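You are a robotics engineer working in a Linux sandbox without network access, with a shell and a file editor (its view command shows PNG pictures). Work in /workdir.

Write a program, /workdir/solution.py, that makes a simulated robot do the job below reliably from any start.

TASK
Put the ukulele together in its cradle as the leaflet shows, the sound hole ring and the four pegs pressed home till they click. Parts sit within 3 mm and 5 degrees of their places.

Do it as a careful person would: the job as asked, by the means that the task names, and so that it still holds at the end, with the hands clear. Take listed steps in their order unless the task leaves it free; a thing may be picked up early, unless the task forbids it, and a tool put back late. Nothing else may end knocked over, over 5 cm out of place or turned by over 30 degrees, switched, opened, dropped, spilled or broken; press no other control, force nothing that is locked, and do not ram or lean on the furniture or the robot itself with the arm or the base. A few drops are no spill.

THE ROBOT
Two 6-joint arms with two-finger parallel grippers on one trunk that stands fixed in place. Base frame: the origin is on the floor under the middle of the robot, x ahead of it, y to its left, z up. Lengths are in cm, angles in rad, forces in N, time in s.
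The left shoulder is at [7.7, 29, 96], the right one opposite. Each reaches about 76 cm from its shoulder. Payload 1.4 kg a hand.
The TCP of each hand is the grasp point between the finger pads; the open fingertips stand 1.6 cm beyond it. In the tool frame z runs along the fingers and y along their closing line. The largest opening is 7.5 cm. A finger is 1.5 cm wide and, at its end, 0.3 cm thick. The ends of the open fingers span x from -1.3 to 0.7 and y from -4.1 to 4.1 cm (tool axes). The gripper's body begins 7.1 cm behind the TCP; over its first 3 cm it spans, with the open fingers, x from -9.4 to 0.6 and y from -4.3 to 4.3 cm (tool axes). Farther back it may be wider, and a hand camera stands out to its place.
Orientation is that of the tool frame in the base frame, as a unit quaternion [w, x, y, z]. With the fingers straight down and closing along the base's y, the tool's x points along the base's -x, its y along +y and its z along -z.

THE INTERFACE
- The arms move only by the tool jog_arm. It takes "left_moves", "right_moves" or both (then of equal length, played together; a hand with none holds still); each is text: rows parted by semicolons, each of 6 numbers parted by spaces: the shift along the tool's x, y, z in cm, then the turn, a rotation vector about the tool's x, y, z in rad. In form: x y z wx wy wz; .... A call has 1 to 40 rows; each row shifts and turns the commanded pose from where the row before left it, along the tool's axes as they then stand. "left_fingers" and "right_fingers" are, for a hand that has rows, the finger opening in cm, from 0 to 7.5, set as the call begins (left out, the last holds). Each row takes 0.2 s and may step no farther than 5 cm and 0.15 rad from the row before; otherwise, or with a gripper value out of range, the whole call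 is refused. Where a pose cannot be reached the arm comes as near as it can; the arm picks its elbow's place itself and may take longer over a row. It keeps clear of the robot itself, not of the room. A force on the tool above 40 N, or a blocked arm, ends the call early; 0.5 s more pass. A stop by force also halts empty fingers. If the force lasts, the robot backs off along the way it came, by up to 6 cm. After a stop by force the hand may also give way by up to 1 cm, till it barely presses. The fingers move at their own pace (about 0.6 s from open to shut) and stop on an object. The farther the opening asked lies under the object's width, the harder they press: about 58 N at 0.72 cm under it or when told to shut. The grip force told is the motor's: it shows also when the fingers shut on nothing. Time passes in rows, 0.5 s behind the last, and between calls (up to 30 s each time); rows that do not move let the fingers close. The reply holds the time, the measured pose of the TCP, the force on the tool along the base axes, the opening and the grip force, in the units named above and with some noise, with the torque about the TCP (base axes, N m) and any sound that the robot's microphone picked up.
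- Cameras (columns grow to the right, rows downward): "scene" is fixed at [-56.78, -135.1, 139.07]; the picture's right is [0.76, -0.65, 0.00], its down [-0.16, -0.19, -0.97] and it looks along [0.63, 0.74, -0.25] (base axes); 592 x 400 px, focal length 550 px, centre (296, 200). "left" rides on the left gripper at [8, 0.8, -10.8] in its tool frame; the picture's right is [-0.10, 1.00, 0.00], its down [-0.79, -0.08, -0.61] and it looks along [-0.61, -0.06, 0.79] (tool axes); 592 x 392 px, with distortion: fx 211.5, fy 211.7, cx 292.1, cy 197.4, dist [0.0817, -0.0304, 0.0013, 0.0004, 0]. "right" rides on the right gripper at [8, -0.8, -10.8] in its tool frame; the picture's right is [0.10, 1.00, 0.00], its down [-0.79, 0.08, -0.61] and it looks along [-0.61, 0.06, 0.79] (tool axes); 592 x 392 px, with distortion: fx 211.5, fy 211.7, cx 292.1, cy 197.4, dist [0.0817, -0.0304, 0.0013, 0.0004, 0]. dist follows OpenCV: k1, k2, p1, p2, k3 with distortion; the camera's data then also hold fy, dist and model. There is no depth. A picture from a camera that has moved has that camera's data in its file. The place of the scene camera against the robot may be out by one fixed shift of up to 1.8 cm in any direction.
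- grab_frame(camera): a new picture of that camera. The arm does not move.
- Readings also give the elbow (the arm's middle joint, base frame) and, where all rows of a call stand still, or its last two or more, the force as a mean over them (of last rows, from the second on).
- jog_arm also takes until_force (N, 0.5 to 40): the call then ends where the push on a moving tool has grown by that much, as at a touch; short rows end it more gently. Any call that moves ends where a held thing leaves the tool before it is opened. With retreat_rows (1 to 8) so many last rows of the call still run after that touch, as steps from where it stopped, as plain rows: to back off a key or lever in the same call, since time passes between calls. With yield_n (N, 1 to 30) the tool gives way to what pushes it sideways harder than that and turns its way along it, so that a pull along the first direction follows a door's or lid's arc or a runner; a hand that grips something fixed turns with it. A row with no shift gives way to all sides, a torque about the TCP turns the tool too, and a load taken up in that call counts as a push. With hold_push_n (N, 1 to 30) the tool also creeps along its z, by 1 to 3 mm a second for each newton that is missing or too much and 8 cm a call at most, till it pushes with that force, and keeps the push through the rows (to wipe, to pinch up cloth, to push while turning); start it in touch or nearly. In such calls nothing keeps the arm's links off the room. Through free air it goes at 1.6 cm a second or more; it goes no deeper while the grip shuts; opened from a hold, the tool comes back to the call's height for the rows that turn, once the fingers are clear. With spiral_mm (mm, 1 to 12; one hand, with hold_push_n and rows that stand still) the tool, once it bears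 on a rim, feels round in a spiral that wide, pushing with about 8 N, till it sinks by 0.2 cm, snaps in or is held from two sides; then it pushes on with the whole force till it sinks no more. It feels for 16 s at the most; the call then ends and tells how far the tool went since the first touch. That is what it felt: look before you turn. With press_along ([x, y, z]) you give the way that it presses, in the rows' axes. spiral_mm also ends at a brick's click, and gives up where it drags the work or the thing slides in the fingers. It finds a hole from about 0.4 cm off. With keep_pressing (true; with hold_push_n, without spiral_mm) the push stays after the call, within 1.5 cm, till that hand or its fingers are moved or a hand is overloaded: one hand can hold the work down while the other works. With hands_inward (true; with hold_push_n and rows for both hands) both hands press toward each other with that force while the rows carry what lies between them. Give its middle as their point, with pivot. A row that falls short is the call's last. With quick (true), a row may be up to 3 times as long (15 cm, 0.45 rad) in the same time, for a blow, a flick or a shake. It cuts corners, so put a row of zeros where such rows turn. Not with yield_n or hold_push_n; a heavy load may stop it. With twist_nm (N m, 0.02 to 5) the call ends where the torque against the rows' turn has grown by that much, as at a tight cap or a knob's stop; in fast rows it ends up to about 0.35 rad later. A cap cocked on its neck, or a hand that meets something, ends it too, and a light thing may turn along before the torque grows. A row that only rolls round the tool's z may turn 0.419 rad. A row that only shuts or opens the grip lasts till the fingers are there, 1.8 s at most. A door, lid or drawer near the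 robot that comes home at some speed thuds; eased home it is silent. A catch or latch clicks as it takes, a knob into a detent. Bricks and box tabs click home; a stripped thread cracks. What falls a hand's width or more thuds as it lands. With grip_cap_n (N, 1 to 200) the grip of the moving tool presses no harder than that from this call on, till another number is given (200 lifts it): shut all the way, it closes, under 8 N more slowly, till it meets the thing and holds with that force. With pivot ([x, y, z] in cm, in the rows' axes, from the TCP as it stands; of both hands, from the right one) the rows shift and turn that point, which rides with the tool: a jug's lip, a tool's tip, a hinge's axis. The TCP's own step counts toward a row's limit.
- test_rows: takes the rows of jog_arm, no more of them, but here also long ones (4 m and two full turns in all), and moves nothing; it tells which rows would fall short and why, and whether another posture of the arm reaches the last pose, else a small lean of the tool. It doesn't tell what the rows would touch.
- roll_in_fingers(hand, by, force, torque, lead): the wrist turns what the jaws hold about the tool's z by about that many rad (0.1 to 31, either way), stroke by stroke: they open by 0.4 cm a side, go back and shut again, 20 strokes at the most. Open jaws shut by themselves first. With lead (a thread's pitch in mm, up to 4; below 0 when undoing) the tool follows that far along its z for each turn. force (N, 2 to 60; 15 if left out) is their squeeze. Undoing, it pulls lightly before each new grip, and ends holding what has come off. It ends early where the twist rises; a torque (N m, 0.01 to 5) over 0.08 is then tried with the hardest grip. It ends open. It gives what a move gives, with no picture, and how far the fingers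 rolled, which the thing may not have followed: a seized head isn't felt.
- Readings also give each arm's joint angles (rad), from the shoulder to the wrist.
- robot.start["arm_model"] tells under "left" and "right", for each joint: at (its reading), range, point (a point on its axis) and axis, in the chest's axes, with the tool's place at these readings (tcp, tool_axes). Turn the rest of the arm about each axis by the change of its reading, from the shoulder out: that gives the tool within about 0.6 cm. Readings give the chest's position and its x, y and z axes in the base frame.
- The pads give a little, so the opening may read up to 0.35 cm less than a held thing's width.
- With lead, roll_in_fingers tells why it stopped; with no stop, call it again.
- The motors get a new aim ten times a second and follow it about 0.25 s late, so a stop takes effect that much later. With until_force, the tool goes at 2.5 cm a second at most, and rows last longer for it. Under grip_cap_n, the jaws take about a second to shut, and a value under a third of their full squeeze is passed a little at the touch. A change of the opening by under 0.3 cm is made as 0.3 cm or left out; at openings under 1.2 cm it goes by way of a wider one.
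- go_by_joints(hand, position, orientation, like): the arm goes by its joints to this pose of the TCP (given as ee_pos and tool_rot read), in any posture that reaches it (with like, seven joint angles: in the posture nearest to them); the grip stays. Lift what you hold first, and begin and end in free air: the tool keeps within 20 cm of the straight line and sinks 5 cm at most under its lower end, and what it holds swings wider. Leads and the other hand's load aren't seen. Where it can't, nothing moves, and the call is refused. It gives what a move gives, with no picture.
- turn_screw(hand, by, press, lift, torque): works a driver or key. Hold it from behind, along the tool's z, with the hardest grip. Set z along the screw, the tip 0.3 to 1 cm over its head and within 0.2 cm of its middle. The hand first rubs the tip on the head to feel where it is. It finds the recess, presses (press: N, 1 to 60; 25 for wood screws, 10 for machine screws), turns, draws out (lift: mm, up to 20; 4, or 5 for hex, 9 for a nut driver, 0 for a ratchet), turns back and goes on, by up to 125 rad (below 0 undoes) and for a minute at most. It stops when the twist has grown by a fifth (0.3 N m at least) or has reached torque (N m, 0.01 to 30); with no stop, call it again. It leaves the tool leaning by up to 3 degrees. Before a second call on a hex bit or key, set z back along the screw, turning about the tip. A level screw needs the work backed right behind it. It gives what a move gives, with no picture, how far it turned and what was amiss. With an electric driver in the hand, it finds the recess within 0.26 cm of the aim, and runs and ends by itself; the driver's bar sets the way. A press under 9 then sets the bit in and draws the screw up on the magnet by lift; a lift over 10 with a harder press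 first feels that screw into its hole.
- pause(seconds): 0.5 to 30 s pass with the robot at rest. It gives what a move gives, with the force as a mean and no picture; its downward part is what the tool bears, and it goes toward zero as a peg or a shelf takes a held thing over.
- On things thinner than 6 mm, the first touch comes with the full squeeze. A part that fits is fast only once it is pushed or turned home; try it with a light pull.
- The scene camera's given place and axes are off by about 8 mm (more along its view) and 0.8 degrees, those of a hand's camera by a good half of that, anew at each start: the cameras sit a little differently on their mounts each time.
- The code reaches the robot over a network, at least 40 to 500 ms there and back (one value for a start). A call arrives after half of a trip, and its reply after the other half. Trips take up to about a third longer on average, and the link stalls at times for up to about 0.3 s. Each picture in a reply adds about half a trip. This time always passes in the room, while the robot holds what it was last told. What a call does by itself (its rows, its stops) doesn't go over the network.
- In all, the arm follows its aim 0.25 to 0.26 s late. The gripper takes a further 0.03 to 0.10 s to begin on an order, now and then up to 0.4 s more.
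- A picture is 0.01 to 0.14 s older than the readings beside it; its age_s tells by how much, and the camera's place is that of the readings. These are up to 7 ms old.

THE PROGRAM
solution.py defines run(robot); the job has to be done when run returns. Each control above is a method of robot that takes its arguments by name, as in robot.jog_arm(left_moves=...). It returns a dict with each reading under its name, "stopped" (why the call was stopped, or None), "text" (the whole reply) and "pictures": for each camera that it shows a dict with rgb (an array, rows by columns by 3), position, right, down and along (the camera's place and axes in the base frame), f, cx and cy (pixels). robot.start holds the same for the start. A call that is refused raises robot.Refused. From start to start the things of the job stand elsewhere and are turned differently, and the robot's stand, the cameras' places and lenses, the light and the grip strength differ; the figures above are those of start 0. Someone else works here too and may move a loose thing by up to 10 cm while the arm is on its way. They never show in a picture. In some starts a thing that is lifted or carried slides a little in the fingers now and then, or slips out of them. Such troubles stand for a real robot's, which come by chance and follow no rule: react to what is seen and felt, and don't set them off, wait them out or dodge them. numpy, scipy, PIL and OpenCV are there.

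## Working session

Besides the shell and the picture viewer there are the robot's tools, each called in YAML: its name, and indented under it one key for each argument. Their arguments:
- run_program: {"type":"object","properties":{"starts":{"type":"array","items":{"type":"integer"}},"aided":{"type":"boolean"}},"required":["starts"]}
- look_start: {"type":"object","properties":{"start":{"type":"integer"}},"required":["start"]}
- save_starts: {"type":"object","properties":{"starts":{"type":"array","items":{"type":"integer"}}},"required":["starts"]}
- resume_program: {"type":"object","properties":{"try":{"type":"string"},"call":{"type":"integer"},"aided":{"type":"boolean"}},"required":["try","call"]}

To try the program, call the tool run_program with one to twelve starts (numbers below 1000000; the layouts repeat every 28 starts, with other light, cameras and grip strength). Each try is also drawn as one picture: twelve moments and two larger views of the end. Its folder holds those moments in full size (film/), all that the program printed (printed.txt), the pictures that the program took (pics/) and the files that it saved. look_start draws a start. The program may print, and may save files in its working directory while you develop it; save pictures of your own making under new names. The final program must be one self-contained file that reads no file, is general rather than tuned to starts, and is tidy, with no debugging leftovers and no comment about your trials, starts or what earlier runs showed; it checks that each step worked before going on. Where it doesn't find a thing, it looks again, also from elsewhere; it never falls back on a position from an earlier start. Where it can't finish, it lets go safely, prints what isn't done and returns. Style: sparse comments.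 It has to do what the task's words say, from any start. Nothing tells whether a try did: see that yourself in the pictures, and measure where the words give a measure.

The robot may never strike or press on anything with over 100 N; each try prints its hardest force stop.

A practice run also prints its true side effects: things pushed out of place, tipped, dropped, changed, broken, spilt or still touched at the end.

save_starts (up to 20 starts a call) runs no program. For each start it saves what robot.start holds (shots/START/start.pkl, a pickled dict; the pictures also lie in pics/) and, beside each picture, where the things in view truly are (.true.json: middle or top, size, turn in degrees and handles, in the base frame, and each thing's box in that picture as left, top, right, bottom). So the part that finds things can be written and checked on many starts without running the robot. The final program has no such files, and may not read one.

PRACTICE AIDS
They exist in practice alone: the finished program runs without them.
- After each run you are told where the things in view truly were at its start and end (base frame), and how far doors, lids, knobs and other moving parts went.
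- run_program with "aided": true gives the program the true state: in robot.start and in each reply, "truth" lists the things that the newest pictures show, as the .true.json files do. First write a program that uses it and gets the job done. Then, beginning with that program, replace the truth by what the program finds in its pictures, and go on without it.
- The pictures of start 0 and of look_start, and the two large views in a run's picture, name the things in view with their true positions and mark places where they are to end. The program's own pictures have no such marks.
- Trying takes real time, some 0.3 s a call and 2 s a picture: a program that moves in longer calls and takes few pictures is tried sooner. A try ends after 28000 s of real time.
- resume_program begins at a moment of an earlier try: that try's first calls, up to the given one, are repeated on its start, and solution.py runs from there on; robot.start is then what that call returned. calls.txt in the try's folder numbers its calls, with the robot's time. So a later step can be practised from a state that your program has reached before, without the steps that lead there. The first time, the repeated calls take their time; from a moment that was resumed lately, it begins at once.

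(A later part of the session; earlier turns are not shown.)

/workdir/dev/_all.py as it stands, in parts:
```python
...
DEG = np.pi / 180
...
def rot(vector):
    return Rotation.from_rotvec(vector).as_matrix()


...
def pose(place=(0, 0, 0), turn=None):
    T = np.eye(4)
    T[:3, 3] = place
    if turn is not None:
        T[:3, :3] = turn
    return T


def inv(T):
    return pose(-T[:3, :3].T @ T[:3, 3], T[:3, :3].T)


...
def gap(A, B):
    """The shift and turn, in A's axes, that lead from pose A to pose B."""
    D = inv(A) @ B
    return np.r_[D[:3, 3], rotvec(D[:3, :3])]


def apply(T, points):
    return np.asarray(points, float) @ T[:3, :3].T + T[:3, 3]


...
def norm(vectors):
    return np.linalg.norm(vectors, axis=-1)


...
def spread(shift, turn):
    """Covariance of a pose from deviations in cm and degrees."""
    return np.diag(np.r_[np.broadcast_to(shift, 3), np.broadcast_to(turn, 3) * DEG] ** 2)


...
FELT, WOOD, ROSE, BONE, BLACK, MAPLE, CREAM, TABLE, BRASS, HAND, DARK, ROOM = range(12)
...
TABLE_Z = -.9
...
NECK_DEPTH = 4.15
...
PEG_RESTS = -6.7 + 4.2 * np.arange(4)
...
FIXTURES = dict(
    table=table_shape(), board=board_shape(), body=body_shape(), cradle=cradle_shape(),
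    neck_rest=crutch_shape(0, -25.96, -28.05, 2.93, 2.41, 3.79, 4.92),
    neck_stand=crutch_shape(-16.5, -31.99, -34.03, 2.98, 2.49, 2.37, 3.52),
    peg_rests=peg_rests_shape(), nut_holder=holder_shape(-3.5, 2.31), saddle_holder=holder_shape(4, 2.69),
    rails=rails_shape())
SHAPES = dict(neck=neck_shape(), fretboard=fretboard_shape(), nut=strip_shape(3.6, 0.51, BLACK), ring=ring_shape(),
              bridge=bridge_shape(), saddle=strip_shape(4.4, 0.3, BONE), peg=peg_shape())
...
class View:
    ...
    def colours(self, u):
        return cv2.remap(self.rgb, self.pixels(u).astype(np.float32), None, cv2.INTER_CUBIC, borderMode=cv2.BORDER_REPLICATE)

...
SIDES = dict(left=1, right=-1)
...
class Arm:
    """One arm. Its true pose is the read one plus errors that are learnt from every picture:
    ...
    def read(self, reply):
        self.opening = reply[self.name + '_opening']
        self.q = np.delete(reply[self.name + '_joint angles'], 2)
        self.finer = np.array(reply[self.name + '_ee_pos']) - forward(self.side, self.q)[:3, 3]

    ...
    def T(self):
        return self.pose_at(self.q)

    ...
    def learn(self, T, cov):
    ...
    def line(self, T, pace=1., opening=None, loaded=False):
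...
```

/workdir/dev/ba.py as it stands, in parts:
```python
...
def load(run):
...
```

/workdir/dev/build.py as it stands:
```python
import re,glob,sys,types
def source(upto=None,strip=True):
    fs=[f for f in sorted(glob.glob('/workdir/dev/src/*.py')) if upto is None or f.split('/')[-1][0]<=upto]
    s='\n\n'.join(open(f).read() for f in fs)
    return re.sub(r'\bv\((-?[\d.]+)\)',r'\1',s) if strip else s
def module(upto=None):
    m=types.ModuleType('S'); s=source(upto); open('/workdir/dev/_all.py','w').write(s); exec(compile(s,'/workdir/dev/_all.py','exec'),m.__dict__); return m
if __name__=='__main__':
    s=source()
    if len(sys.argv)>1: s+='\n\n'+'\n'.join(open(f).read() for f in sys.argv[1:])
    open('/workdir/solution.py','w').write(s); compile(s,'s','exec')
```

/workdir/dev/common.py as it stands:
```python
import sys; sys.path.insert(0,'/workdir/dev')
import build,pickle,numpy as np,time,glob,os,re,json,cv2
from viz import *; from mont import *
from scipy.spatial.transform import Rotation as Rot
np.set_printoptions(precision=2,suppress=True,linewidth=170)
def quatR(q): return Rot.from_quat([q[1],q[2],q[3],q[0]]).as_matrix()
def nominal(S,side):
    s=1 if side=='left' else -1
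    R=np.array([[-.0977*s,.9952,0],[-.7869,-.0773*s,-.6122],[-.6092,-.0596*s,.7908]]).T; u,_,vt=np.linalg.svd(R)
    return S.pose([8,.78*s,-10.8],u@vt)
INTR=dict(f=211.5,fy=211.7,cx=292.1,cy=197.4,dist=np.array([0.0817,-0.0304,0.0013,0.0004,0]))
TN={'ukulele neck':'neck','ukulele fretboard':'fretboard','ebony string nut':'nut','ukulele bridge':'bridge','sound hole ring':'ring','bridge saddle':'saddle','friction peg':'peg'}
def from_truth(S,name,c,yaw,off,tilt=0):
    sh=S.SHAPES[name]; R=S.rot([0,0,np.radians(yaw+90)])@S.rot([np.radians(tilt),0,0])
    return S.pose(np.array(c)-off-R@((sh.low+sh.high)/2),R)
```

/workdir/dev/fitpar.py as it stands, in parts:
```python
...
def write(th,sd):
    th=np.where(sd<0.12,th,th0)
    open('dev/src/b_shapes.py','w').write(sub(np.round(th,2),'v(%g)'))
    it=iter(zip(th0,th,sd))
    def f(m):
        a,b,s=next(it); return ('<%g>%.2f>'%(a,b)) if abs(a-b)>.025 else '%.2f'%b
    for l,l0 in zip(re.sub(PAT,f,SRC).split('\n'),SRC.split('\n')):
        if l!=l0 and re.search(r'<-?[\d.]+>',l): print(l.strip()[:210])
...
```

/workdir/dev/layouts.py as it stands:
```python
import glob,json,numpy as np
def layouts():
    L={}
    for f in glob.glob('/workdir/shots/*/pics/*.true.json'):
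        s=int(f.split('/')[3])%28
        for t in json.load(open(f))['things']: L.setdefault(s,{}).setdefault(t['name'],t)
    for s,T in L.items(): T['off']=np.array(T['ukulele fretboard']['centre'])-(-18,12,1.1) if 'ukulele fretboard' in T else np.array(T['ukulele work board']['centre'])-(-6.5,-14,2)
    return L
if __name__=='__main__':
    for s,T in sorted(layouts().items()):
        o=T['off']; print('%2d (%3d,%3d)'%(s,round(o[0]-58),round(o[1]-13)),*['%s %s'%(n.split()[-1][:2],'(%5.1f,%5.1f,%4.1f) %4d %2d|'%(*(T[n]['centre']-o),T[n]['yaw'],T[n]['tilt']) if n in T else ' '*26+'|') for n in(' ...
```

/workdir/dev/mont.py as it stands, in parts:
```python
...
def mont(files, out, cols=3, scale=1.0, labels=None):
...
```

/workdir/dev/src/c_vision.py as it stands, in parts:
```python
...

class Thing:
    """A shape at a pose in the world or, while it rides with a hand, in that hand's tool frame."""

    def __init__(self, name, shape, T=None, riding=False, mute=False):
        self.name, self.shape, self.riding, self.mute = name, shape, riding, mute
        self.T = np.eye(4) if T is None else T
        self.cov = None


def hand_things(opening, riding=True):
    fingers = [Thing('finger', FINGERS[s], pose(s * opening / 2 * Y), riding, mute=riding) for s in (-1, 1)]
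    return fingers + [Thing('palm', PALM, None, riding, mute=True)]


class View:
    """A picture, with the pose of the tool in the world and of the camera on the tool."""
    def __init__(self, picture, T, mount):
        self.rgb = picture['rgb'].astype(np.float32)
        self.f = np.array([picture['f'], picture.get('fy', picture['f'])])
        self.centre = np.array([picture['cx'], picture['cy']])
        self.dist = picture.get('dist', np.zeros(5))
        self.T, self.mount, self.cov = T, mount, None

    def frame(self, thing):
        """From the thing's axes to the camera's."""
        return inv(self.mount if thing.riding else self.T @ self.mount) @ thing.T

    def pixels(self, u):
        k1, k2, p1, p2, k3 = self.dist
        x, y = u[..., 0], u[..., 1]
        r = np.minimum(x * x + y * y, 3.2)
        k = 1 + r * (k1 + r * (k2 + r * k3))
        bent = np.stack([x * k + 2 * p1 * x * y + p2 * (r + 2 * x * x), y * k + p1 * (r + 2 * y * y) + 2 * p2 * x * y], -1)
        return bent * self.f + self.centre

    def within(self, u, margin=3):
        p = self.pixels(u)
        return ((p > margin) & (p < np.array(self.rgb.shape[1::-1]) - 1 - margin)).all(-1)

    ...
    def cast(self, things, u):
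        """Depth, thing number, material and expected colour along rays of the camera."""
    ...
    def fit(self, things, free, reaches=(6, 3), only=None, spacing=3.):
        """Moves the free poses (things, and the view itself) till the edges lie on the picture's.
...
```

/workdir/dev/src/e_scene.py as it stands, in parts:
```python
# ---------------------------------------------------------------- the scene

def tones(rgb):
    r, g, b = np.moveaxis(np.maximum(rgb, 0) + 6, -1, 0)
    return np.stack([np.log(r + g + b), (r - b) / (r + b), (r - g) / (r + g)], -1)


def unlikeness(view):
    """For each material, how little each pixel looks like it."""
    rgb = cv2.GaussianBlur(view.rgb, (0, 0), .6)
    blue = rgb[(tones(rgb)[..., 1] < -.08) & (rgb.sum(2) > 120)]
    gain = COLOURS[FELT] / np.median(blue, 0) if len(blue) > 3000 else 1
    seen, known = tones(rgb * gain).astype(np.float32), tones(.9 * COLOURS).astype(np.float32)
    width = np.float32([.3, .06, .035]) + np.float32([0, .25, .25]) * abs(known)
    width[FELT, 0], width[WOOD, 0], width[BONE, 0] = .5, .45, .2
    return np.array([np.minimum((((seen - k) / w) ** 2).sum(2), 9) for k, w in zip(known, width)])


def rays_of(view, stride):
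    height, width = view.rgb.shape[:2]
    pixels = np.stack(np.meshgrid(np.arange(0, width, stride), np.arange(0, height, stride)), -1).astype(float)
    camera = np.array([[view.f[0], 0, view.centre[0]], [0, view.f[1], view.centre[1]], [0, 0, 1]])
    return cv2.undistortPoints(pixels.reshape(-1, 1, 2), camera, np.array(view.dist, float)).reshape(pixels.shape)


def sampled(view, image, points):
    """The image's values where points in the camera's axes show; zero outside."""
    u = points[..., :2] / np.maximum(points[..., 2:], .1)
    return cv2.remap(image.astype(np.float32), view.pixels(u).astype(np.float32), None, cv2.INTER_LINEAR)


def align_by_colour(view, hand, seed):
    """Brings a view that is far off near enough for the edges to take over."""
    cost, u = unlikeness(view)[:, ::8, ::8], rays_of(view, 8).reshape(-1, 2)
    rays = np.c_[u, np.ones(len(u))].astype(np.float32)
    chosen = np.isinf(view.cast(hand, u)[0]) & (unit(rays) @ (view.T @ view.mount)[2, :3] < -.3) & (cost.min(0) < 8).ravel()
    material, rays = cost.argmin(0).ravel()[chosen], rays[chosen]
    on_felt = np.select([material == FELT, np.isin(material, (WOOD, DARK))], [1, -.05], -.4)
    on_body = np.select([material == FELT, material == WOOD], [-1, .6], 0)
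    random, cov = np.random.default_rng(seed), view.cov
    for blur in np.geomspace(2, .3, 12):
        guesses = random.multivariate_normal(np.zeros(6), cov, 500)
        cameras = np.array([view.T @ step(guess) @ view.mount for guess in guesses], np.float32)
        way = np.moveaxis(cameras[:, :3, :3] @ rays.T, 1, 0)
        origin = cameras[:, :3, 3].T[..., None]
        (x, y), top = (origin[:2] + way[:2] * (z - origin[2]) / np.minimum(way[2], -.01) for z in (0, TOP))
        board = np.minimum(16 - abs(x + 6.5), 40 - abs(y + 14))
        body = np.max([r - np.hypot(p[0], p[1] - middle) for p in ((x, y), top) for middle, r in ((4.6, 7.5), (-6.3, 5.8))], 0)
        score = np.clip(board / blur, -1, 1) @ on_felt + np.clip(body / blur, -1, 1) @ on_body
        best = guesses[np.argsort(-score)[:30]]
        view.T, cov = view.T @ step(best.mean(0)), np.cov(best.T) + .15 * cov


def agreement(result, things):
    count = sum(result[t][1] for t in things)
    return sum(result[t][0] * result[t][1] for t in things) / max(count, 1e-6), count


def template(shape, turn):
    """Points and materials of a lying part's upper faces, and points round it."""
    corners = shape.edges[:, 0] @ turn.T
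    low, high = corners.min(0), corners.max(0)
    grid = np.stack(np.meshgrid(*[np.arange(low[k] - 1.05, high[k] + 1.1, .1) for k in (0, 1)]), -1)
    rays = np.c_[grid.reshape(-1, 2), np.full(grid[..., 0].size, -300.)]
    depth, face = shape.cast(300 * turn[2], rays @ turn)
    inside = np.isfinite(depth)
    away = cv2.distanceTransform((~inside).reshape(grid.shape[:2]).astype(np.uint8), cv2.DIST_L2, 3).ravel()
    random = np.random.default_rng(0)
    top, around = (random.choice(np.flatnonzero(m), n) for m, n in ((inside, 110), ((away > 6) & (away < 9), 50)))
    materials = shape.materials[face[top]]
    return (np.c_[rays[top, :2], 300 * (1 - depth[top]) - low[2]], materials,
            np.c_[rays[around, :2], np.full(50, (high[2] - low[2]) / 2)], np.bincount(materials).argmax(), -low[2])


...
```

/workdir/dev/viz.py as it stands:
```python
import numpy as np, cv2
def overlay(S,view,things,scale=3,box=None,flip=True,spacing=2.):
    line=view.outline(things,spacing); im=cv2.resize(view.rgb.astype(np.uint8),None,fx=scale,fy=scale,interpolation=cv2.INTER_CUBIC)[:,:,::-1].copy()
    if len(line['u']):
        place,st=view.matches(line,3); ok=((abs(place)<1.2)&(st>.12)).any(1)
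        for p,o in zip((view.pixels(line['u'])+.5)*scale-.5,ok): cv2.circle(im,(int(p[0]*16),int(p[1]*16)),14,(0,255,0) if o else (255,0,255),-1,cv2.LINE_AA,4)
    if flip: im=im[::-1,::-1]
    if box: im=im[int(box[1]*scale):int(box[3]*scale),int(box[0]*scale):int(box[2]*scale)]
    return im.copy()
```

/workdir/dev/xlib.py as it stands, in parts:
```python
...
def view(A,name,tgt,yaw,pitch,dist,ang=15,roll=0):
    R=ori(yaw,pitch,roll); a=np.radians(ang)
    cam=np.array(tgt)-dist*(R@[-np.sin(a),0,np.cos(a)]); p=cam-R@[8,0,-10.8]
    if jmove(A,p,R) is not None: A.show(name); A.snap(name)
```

```bash
cd /workdir; python - <<'EOF'
s=open('dev/src/e_scene.py').read()
a=s.index('def template')
s=s[:a].replace('# ---------------------------------------------------------------- the scene','# ---------------------------------------------------------------- finding')+'''def unexplained(view, things):
    """For each material, how much each pixel speaks for something of it that is not among the things."""
    cost, u = view.cost, rays_of(view, 2)
    material = view.cast(things, u.reshape(-1, 2))[2].reshape(u.shape[:2]).astype(np.uint8)
    material = cv2.resize(material, view.rgb.shape[1::-1], interpolation=cv2.INTER_NEAREST)
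    known = np.full(material.shape, 6, np.float32)
    for m in np.unique(material):
        near = cv2.dilate((material == m).astype(np.uint8), np.ones((3, 3), np.uint8)) > 0
        known[near] = np.minimum(known, cost[m])[near]
    return np.clip(known - cost, -3, 4) * ~np.isin(material, (HAND, ROOM))


def template(shape, turn):
    """Points and materials of a lying part's upper faces, and points round it."""
    corners = shape.edges[:, 0] @ turn.T
    low, high = corners.min(0), corners.max(0)
    grid = np.stack(np.meshgrid(*[np.arange(low[k] - 1.25, high[k] + 1.3, .1) for k in (0, 1)]), -1)
    rays = np.c_[grid.reshape(-1, 2), np.full(grid[..., 0].size, -300.)]
    depth, face = shape.cast(300 * turn[2], rays @ turn)
    inside = np.isfinite(depth)
    away = cv2.distanceTransform((~inside).reshape(grid.shape[:2]).astype(np.uint8), cv2.DIST_L2, 3).ravel()
    random = np.random.default_rng(0)
    top, around = (random.choice(np.flatnonzero(m), n) for m, n in ((inside, 110), ((away > 7) & (away < 11), 50)))
    materials = shape.materials[face[top]]
    return (np.c_[rays[top, :2], 300 * (1 - depth[top]) - low[2]], materials,
            np.c_[rays[around, :2], np.full(50, (high[2] - low[2]) / 2)], np.bincount(materials).argmax(), -low[2])


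def candidates(view, evidence, shape, turn, floor, count):
    """The likeliest poses of a part that lies at some height, turned any way about the vertical."""
    cell, pad = .2, 160
    top, materials, around, main, rise = template(shape, turn)
    plan = np.stack(np.meshgrid(np.arange(-34, 18, cell), np.arange(-64, 42, cell), indexing='ij'), -1)
    to_camera, maps = inv(view.T @ view.mount), {}
    keys = [(m, z, 1) for m, z in zip(materials, np.round(2 * top[:, 2] - .4) / 2)] + [(main, z, -1) for z in around[:, 2]]
    for m, z, sign in set(keys):
        seen = sampled(view, evidence[m], apply(to_camera, np.dstack([plan, np.full(plan.shape[:2], floor + z)])))
        maps[m, z, sign] = np.pad(seen / len(top) if sign > 0 else -.7 * np.maximum(seen, 0) / len(around), pad)
    size = norm(shape.high - shape.low)
    yaws, stride = np.arange(0, 360, 3 if size > 15 else 10) * DEG, 2 if size > 5 else 1
    score = np.zeros((len(yaws), *plan[::stride, ::stride].shape[:2]), np.float32)
    for total, yaw in zip(score, yaws):
        for key, (i, j) in zip(keys, np.round(np.r_[top, around] @ rot(yaw * Z)[:2].T / cell).astype(int) + pad):
            total += maps[key][i:i + plan.shape[0]:stride, j:j + plan.shape[1]:stride]
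    for _ in range(count):
        k, i, j = np.unravel_index(score.argmax(), score.shape)
        if score[k, i, j] < .3:
            return
        yield pose((*plan[stride * i, stride * j], floor + rise), rot(yaws[k] * Z) @ turn)
        score[np.cos(yaws - yaws[k]) > 0, max(i - 5, 0):i + 6, max(j - 5, 0):j + 6] = 0


def colour_support(view, things, part, evidence):
    """The mean evidence over the pixels that a part should fill, and the share of it that is in view."""
    corners = apply(view.frame(part), part.shape.edges[:, 0])
    u = np.clip(corners[:, :2] / np.maximum(corners[:, 2:], 1), -2, 2)
    u = np.stack(np.meshgrid(*np.linspace(u.min(0), u.max(0), 70).T), -1).reshape(-1, 2)
    u = u[view.cast([part], u)[1] == 0]
    _, owner, material, _ = view.cast(things, u)
    shown = (owner == things.index(part)) & view.within(u, 1)
    if not shown.any():
        return 0., 0.
    x, y = np.round(view.pixels(u[shown])).astype(int).T
    return evidence[material[shown], y, x].mean(), shown.mean()
'''
s=s.replace("def unlikeness(view):","def unlikeness(rgb):").replace("cv2.GaussianBlur(view.rgb, (0, 0), .6)","cv2.GaussianBlur(rgb, (0, 0), .6)").replace("unlikeness(view)[:, ::8, ::8]","view.cost[:, ::8, ::8]")
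# move colour helpers to the vision file
a=s.index('def tones'); b=s.index('def rays_of'); helpers=s[a:b]; s=s[:a]+s[b:]
open('dev/src/e_scene.py','w').write(s)
v=open('dev/src/c_vision.py').read()
v=v.replace('class Thing:',helpers+'class Thing:')
v=v.replace("        self.T, self.mount, self.cov = T, mount, None\n","        self.T, self.mount, self.cov, self.cost = T, mount, None, unlikeness(self.rgb)\n")
open('dev/src/c_vision.py','w').write(v)
EOF
mv dev/src/e_scene.py dev/src/e_find.py
cat > dev/src/f_parts.py <<'EOF'
# ---------------------------------------------------------------- the kit

FLAT, FLIPPED, ON_SIDE = np.eye(3), rot(np.pi * X), rot(np.pi / 2 * X)
RESTING = dict(neck=[rot(5 * DEG * X), FLIPPED], fretboard=[FLAT, FLIPPED], nut=[FLAT, ON_SIDE], ring=[FLAT, FLIPPED],
               bridge=[FLAT, FLIPPED], saddle=[FLAT, ON_SIDE], peg=[FLAT])
HOLDERS = dict(neck=[pose((-16.5, -17.95, NECK_DEPTH))], fretboard=[pose((-18, 19.41, .8))], nut=[pose((-3.5, 20.5, .75))],
               saddle=[pose((4, 20.5, .75))], peg=[pose((x, -44.4, 1.6), rot(np.pi / 2 * Z)) for x in PEG_RESTS])


class Part(Thing):
    def __init__(self, kind):
        super().__init__(kind, SHAPES[kind])
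        self.found, self.done = False, False
        self.middle = (self.shape.low + self.shape.high) / 2

    def doubt(self, shift, turn, upright=True):
        """Covariance of the pose from deviations about the part's middle, in the world's axes or its own."""
        R = self.T[:3, :3].T if upright else np.eye(3)
        A = np.block([[R, np.cross(np.eye(3), self.middle) @ R], [np.zeros((3, 3)), R]])
        return A @ spread(shift, turn) @ A.T

    def lies_flat(self):
        """The height of the board or table top, if all of the part is over one of them."""
        x, y, z = apply(self.T, self.shape.edges[:, 0]).T
        over = (abs(x + 6.5) < 16) & (abs(y + 14) < 40)
        return None if self.name == 'neck' else 0. if over.all() else TABLE_Z if not over.any() else None
EOF
cat > dev/surv.py <<'EOF'
from common import *
from layouts import layouts
L=layouts()
for k,(c,y) in {0:((6.3,15.1,.5),99),8:((9,25.2,.5),144),18:((12.8,15.4,-.4),56),23:((8.4,17.6,.5),-32)}.items(): L[k]['bridge saddle']=dict(centre=np.array(c)+L[k]['off'],yaw=y,tilt=0)
def mkarm(S,name,q=np.zeros(6),finer=np.zeros(3),mount=None):
    a=S.Arm.__new__(S.Arm); a.name=name; a.side=S.SIDES[name]; a.q=a.aim=q; a.finer=finer; a.mount=nominal(S,name) if mount is None else mount; a.opening=7.5; a.held=None
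    a.errors=np.r_[-59,-13,-74.9,np.zeros(18)]; a.cov=np.diag(np.r_[10,10,.6,.02,.02,.02,.07,.05,.05,[.1]*3,[.008]*3,S.PLAY]**2); return a
def views(S):
    if os.path.exists('/workdir/dev/sv.pkl'): raw=pickle.load(open('/workdir/dev/sv.pkl','rb'))
    else:
        raw={}; fix=[S.Thing(n,s,mute=n in('table','rails')) for n,s in S.FIXTURES.items()]; hand=S.hand_things(7.5); th=fix+hand
        for f in sorted(glob.glob('/workdir/runs/015_*/survey.pkl')):
            st=int(re.findall(r'start(\d+)',f)[0]); raw[st]=[]
            for i,(tag,name,q,finer,mount,pic) in enumerate(pickle.load(open(f,'rb'))):
                if tag=='floor': continue
                if tag=='wide': a=mkarm(S,name,q,finer,mount)
                a.q=q; a.finer=finer; v=S.View(pic,a.T,mount); v.cov=a.doubt()[1]+S.spread(.1,.2)
                if tag=='wide': S.align_by_colour(v,hand,0); v.cov=S.spread(1.5,3)
                g0=v.T; r=v.fit(th,[v],(16,10,6,3)); sh=S.agreement(r,fix); g=S.gap(g0,v.T); print(st,name,tag,np.round(sh,2),'%.1f %.1f'%(S.norm(g[:3]),S.norm(g[3:])/S.DEG),end=' | ')
                if sh[0]>.55: a.learn(v.T,v.cov); raw[st].append((f,i,v.T))
            print()
        pickle.dump(raw,open('/workdir/dev/sv.pkl','wb'))
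    for st,l in raw.items():
        d=pickle.load(open(l[0][0],'rb'))
        yield st,[S.View(d[i][5],T,d[i][4]) for f,i,T in l]
def truth(S,st):
    return {TN[n]:from_truth(S,TN[n],t['centre'],t['yaw'],L[st%28]['off']) for n,t in L[st%28].items() if n in TN and TN[n]!='peg'}
if __name__=='__main__':
    S=build.module('f'); [0 for _ in views(S)]
EOF
cd dev; python surv.py
```

```text
0 left wide [  0.82 472.4 ] 0.2 0.2 | 0 left near [  0.86 424.2 ] 0.2 0.1 | 0 left near [  0.74 430.2 ] 0.4 0.8 | 0 left near [  0.75 581.8 ] 0.5 0.4 | 0 right wide [  0.71 540.8 ] 0.7 0.9 | 0 right near [  0.84 293.4 ] 0.6 0.8 | 0 right near [  0.64 540.8 ] 0.4 0.8 | 
11 left wide [  0.75 543.6 ] 1.0 1.0 | 11 left near [  0.78 495.2 ] 0.2 0.5 | 11 left near [  0.73 722.6 ] 0.4 0.5 | 11 right wide [  0.75 543.  ] 0.7 0.9 | 11 right near [  0.81 284.6 ] 0.4 0.4 | 11 right near [  0.68 606.4 ] 0.4 0.4 | 
14 left wide [  0.72 504.8 ] 2.5 2.8 | 14 left near [  0.83 454.8 ] 0.6 0.4 | 14 left near [  0.71 617.8 ] 0.6 0.6 | 14 right wide [  0.76 529.8 ] 0.6 1.3 | 14 right near [  0.82 344.6 ] 0.3 0.6 | 14 right near [  0.73 607.2 ] 0.4 0.6 | 
15 left wide [  0.81 445.  ] 1.2 1.4 | 15 left near [  0.87 364.2 ] 0.3 0.3 | 15 left near [  0.76 409.  ] 0.4 0.8 | 15 left near [  0.77 500.  ] 0.7 0.5 | 15 right wide [  0.77 636.8 ] 0.7 1.4 | 15 right near [  0.77 284.4 ] 0.2 0.7 | 15 right near [  0.74 578.2 ] 0.4 0.9 | 
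17 left wide [  0.75 630.6 ] 1.1 1.7 | 17 left near [  0.69 518.  ] 0.3 0.4 | 17 left near [  0.74 724.  ] 0.5 0.2 | 17 right wide [  0.7 576. ] 1.0 2.7 | 17 right near [  0.74 348.2 ] 0.4 0.6 | 17 right near [  0.68 592.4 ] 0.4 0.5 | 
18 left wide [  0.84 445.8 ] 1.1 0.7 | 18 left near [  0.81 363.4 ] 0.3 0.1 | 18 left near [  0.78 471.8 ] 0.5 0.7 | 18 left near [  0.73 490.  ] 0.4 0.4 | 18 right wide [  0.71 628.6 ] 0.4 0.3 | 18 right near [  0.75 371.2 ] 0.4 0.6 | 18 right near [  0.65 539.8 ] 0.5 0.5 | 
19 left wide [  0.79 480.  ] 0.9 1.4 | 19 left near [  0.83 339.2 ] 0.4 0.1 | 19 left near [  0.82 347.4 ] 0.2 0.5 | 19 left near [  0.79 455.6 ] 0.4 0.8 | 19 right wide [  0.74 502.6 ] 2.2 3.2 | 19 right near [  0.84 247.2 ] 0.3 1.1 | 19 right near [  0.77 580.  ] 0.4 1.0 | 
23 left wide [  0.82 401.  ] 0.9 0.5 | 23 left near [  0.81 388.4 ] 0.3 0.2 | 23 left near [  0.83 466.8 ] 0.5 0.5 | 23 left near [  0.76 400.2 ] 0.5 0.3 | 23 right wide [  0.71 648.4 ] 1.2 1.0 | 23 right near [  0.77 372.4 ] 0.3 0.4 | 23 right near [  0.62 509.2 ] 0.5 0.8 | 
4 left wide [  0.81 475.4 ] 1.2 1.5 | 4 left near [  0.9 383.4] 0.3 0.2 | 4 left near [  0.78 395.2 ] 0.3 0.9 | 4 left near [  0.77 527.  ] 0.5 0.3 | 4 right wide [  0.76 533.6 ] 0.9 0.9 | 4 right near [  0.8 272.2] 0.5 1.1 | 4 right near [  0.69 599.2 ] 0.4 0.9 | 
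8 left wide [  0.83 470.6 ] 1.1 1.2 | 8 left near [  0.87 388.6 ] 0.5 0.5 | 8 left near [  0.78 391.6 ] 0.3 0.6 | 8 left near [  0.77 564.8 ] 0.5 0.4 | 8 right wide [  0.71 596.8 ] 0.2 0.5 | 8 right near [  0.76 289.2 ] 0.6 0.8 | 8 right near [  0.67 616.8 ] 0.4 0.8 | 
```

```bash
cd /workdir/dev; cat > t5.py <<'EOF'
from surv import *
S=build.module('f')
fix=[S.Thing(n,s,mute=n in('table','rails')) for n,s in S.FIXTURES.items()]; hand=S.hand_things(7.5)
rows=[]
for st,vs in views(S):
    tr=truth(S,st); t0=time.time()
    for vi,v in enumerate(vs):
        known=[]
        for kind in ('neck','fretboard','ring','bridge','peg','nut','saddle'):
            base=fix+known+hand; ev=S.unexplained(v,base); sh=S.SHAPES[kind]
            hyp=[('H',T) for T in S.HOLDERS.get(kind,[])]
            for floor in (0,-.9): hyp+=[('c',T) for T in S.candidates(v,ev,sh,S.RESTING[kind][0],floor,2)]
            best=None; res=[]
            for tag,T in hyp:
                p=S.Part(kind); p.T=T; th=base+[p]
                flat=p.lies_flat() is not None
                p.cov=p.doubt(.15,1) if tag=='H' else p.doubt((.6,.6,.05),(.5,.5,8)) if flat else p.doubt((.6,.6,.6),(3,3,3) if kind=='neck' else (10,10,8))
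                r=v.fit(th,[p],(4,2) if tag=='H' else (8,4,2),only=[p],spacing=2)[p]; cs=S.colour_support(v,th,p,ev)
                c=S.apply(p.T,p.middle)
                if kind=='peg': e=min(S.norm(c-S.apply(H,p.middle)) for H in S.HOLDERS['peg']); a=0
                elif kind in tr:
                    e=S.norm(c-S.apply(tr[kind],p.middle)); a=np.degrees(np.arccos(np.clip(p.T[:3,1]@tr[kind][:3,1],-1,1))); a=0 if kind=='ring' else min(a,180-a) if kind in('nut','saddle') else a
                else: e=a=np.nan
                rows.append((st,vi,kind,tag,*r,*cs,e,a,S.norm(S.apply(v.frame(p),p.middle)),c)); res.append((r[0]*cs[0],p,e))
            if kind=='peg':
                for H in S.HOLDERS['peg']: p=S.Part(kind); p.T=H; known.append(p)
            elif kind in tr:
                good=[x for x in res if x[2]<.7]
                if good: known.append(max(good,key=lambda x:x[0])[1])
                else: p=S.Part(kind); p.T=tr[kind]; known.append(p)
    print(st,'%.0fs'%(time.time()-t0),end=' ',flush=True)
pickle.dump(rows,open('rows.pkl','wb'))
EOF
python t5.py; cat > t6.py <<'EOF'
from common import *
import matplotlib; matplotlib.use('Agg'); import matplotlib.pyplot as plt
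rows=pickle.load(open('rows.pkl','rb')); f,ax=plt.subplots(2,4,figsize=(17,8))
for a,k in zip(ax.ravel(),('neck','fretboard','ring','bridge','peg','nut','saddle')):
    for r in rows:
        if r[2]==k and r[7]>.3: a.scatter(r[4],r[6],s=4+min(r[5],200)/2,c='y' if np.isnan(r[8]) else 'g' if r[8]<.7 and r[9]<15 else 'b' if r[8]<1.5 else 'r',marker='s' if r[3]=='H' else 'o',alpha=.5)
    a.set_title(k); a.grid()
plt.tight_layout(); plt.savefig('m.png',dpi=80)
EOF
python t6.py
```

```text
0 30s 11 27s 14 27s 15 30s 17 25s 18 28s 19 29s 23 31s 4 33s 8 31s Traceback (most recent call last):
  File "/workdir/dev/t6.py", line 2, in <module>
    import matplotlib; matplotlib.use('Agg'); import matplotlib.pyplot as plt
    ^^^^^^^^^^^^^^^^^
ModuleNotFoundError: No module named 'matplotlib'
```

```bash
cd /workdir/dev; cat > t6.py <<'EOF'
from common import *
rows=pickle.load(open('rows.pkl','rb')); ims=[]; ks=('neck','fretboard','ring','bridge','peg','nut','saddle')
for k in ks:
    im=np.full((400,400,3),255,np.uint8)
    for g in range(11): cv2.line(im,(g*38,0),(g*38,400),(220,220,220))
    for g in range(-2,5): cv2.line(im,(0,260-g*60),(400,260-g*60),(220,220,220) if g else (0,0,0))
    for r in rows:
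        if r[2]==k and r[7]>.3:
            c=(0,200,220) if np.isnan(r[8]) else (0,160,0) if r[8]<.7 and r[9]<15 else (255,0,0) if r[8]<1.5 else (0,0,255)
            cv2.drawMarker(im,(int(r[4]*380),int(260-r[6]*60)),c,cv2.MARKER_SQUARE if r[3]=='H' else cv2.MARKER_TILTED_CROSS,int(3+min(r[5],200)**.5/2))
    ims.append(im)
mont(ims,'m.png',4,1,ks)
EOF
python t6.py
```

```text
(no output)
```

View /workdir/dev/m.png

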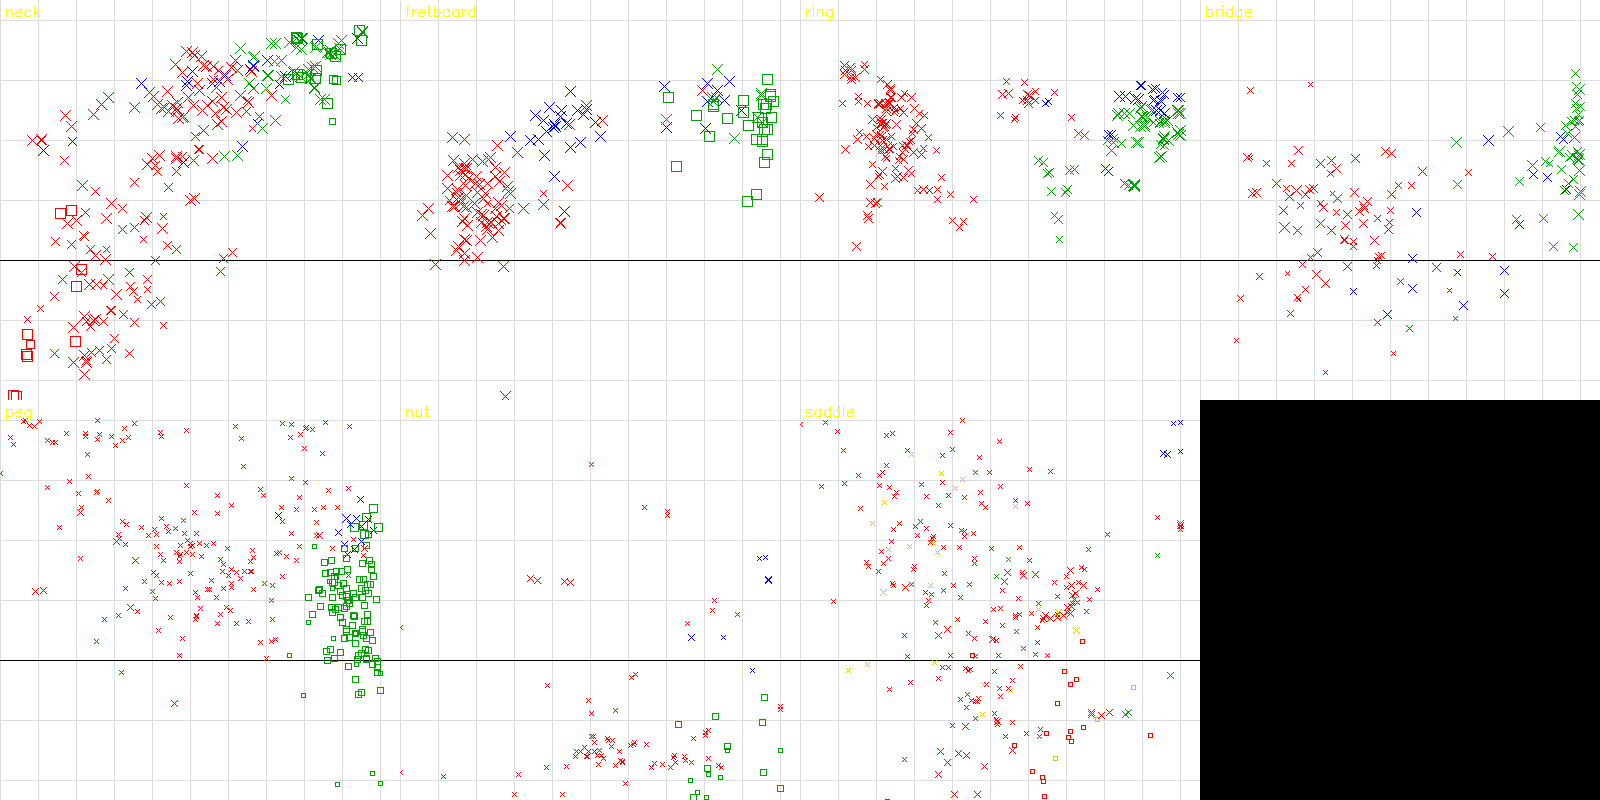

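```bash
cd /workdir/dev; cat > t7.py <<'EOF'
from surv import *
S=build.module('f')
fix=[S.Thing(n,s,mute=n in('table','rails')) for n,s in S.FIXTURES.items()]; hand=S.hand_things(7.5)
ims=[];lab=[]
for st,vs in views(S):
    tr=truth(S,st)
    for kind in('nut','saddle'):
        if kind not in tr: continue
        p=S.Part(kind); p.T=tr[kind]; out=[]
        for v in vs:
            th=fix+hand+[p]; cs=S.colour_support(v,th,p,-v.cost); c=S.apply(v.frame(p),p.middle)
            if cs[1]>.4: out.append((S.norm(c),v,cs,c))
        for d,v,cs,c in sorted(out,key=lambda o:o[0])[:1 if kind=='nut' else 2]:
            x,y=v.pixels(c[:2]/c[2]).astype(int); im=cv2.getRectSubPix(v.rgb.astype(np.uint8),(60,50),(float(x),float(y)))
            ims.append(im[::-1,::-1,::-1]); lab.append('%d %s %.0f c%.1f v%.1f'%(st,kind[:2],d,*cs))
mont(ims,'m.png',7,3.6,lab)
EOF
python t7.py
```

```text
(no output)
```

View /workdir/dev/m.png

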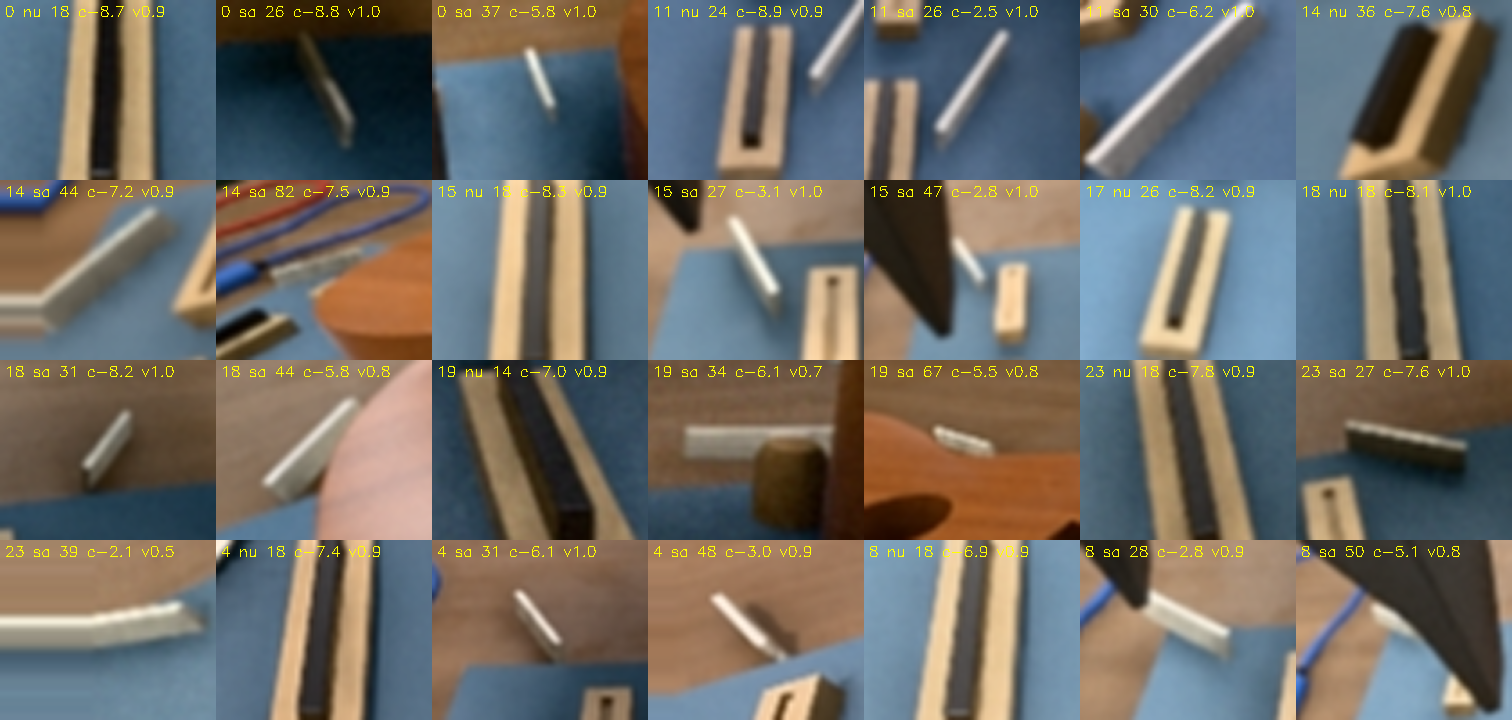

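```bash
cd /workdir; python - <<'EOF'
s=open('dev/src/e_find.py').read()
a=s.index('def unexplained'); b=s.index('def template')
s=s[:a]+'''def unexplained(view, things, thin):
    """For each material, how much each pixel speaks for something of it that is not among the things.

    Thin parts are told by their contrast with the surroundings, which holds in the hand's shadow too.
    """
    u = rays_of(view, 2)
    _, owner, material, _ = view.cast(things, u.reshape(-1, 2))
    full = lambda image: cv2.resize(image.reshape(u.shape[:2]).astype(np.uint8), view.rgb.shape[1::-1], interpolation=cv2.INTER_NEAREST)
    grown = lambda mask, size: cv2.dilate(full(mask), np.ones((size, size), np.uint8)) > 0
    if thin:
        light = np.uint8(np.log(cv2.GaussianBlur(view.rgb.sum(2), (0, 0), .5) + 18) * 38)
        contrast = (light.astype(np.float32) - cv2.medianBlur(light, 19)) / 38
        bare = ~grown(~np.array([t.name in ('board', 'table', 'body') for t in things] + [False])[owner], 4)
        return {BONE: np.clip(10 * contrast - .5, -2, 4) * bare, BLACK: np.clip(-7 * contrast - .5, -2, 4) * bare}
    known = np.full(view.rgb.shape[:2], 6, np.float32)
    for m in np.unique(material):
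        known = np.where(grown(material == m, 3), np.minimum(known, view.cost[m]), known)
    return np.clip(known - view.cost, -3, 4) * ~full(np.isin(material, (HAND, ROOM))).astype(bool)


'''+s[b:s.index('def colour_support')]+'''def presence(view, things, part):
    """About 1 if the picture has the colours of the part and 0 if those behind it; and the share of it in view."""
    corners = apply(view.frame(part), part.shape.edges[:, 0])
    u = np.clip(corners[:, :2] / np.maximum(corners[:, 2:], 1), -1.8, 1.8)
    grid = np.stack(np.meshgrid(*np.linspace(u.min(0) - .035, u.max(0) + .035, 80).T), -1)
    u, inside = grid.reshape(-1, 2), view.within(grid, 1).ravel()
    front, covered, _, colour = view.cast([part], u)
    back, _, material, behind = view.cast([t for t in things if t is not part], u)
    shown, seen = inside & (front < back + .05) & (covered == 0), view.colours(grid).reshape(-1, 3)
    around = inside & (covered < 0) & ~np.isin(material, (HAND, ROOM, DARK))
    if shown.sum() < 5 or around.sum() < 20:
        return 0., 0.
    gain = np.median((seen[around] + 5) / (behind[around] + 5), 0)
    gain = np.sqrt(gain * gain.mean())
    wanted, found = (np.log((c + 25) / (behind[shown] + 25)) for c in (colour[shown], seen[shown] / gain))
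    return (wanted * found).sum() / ((wanted ** 2).sum() + .01), shown.sum() / (covered == 0).sum()
'''
open('dev/src/e_find.py','w').write(s)
t=open('dev/t5.py').read()
t=t.replace("S.unexplained(v,base)","S.unexplained(v,base,kind in('peg','nut','saddle'))").replace("S.colour_support(v,th,p,ev)","S.presence(v,th,p)")
open('dev/t5.py','w').write(t)
t=open('dev/t6.py').read().replace("260-r[6]*60","260-r[6]*120")
open('dev/t6.py','w').write(t)
EOF
cd dev; python t5.py; python t6.py
```

```text
0 31s 11 26s 14 28s 15 35s 17 29s 18 34s 19 32s 23 32s 4 34s 8 36s 
```

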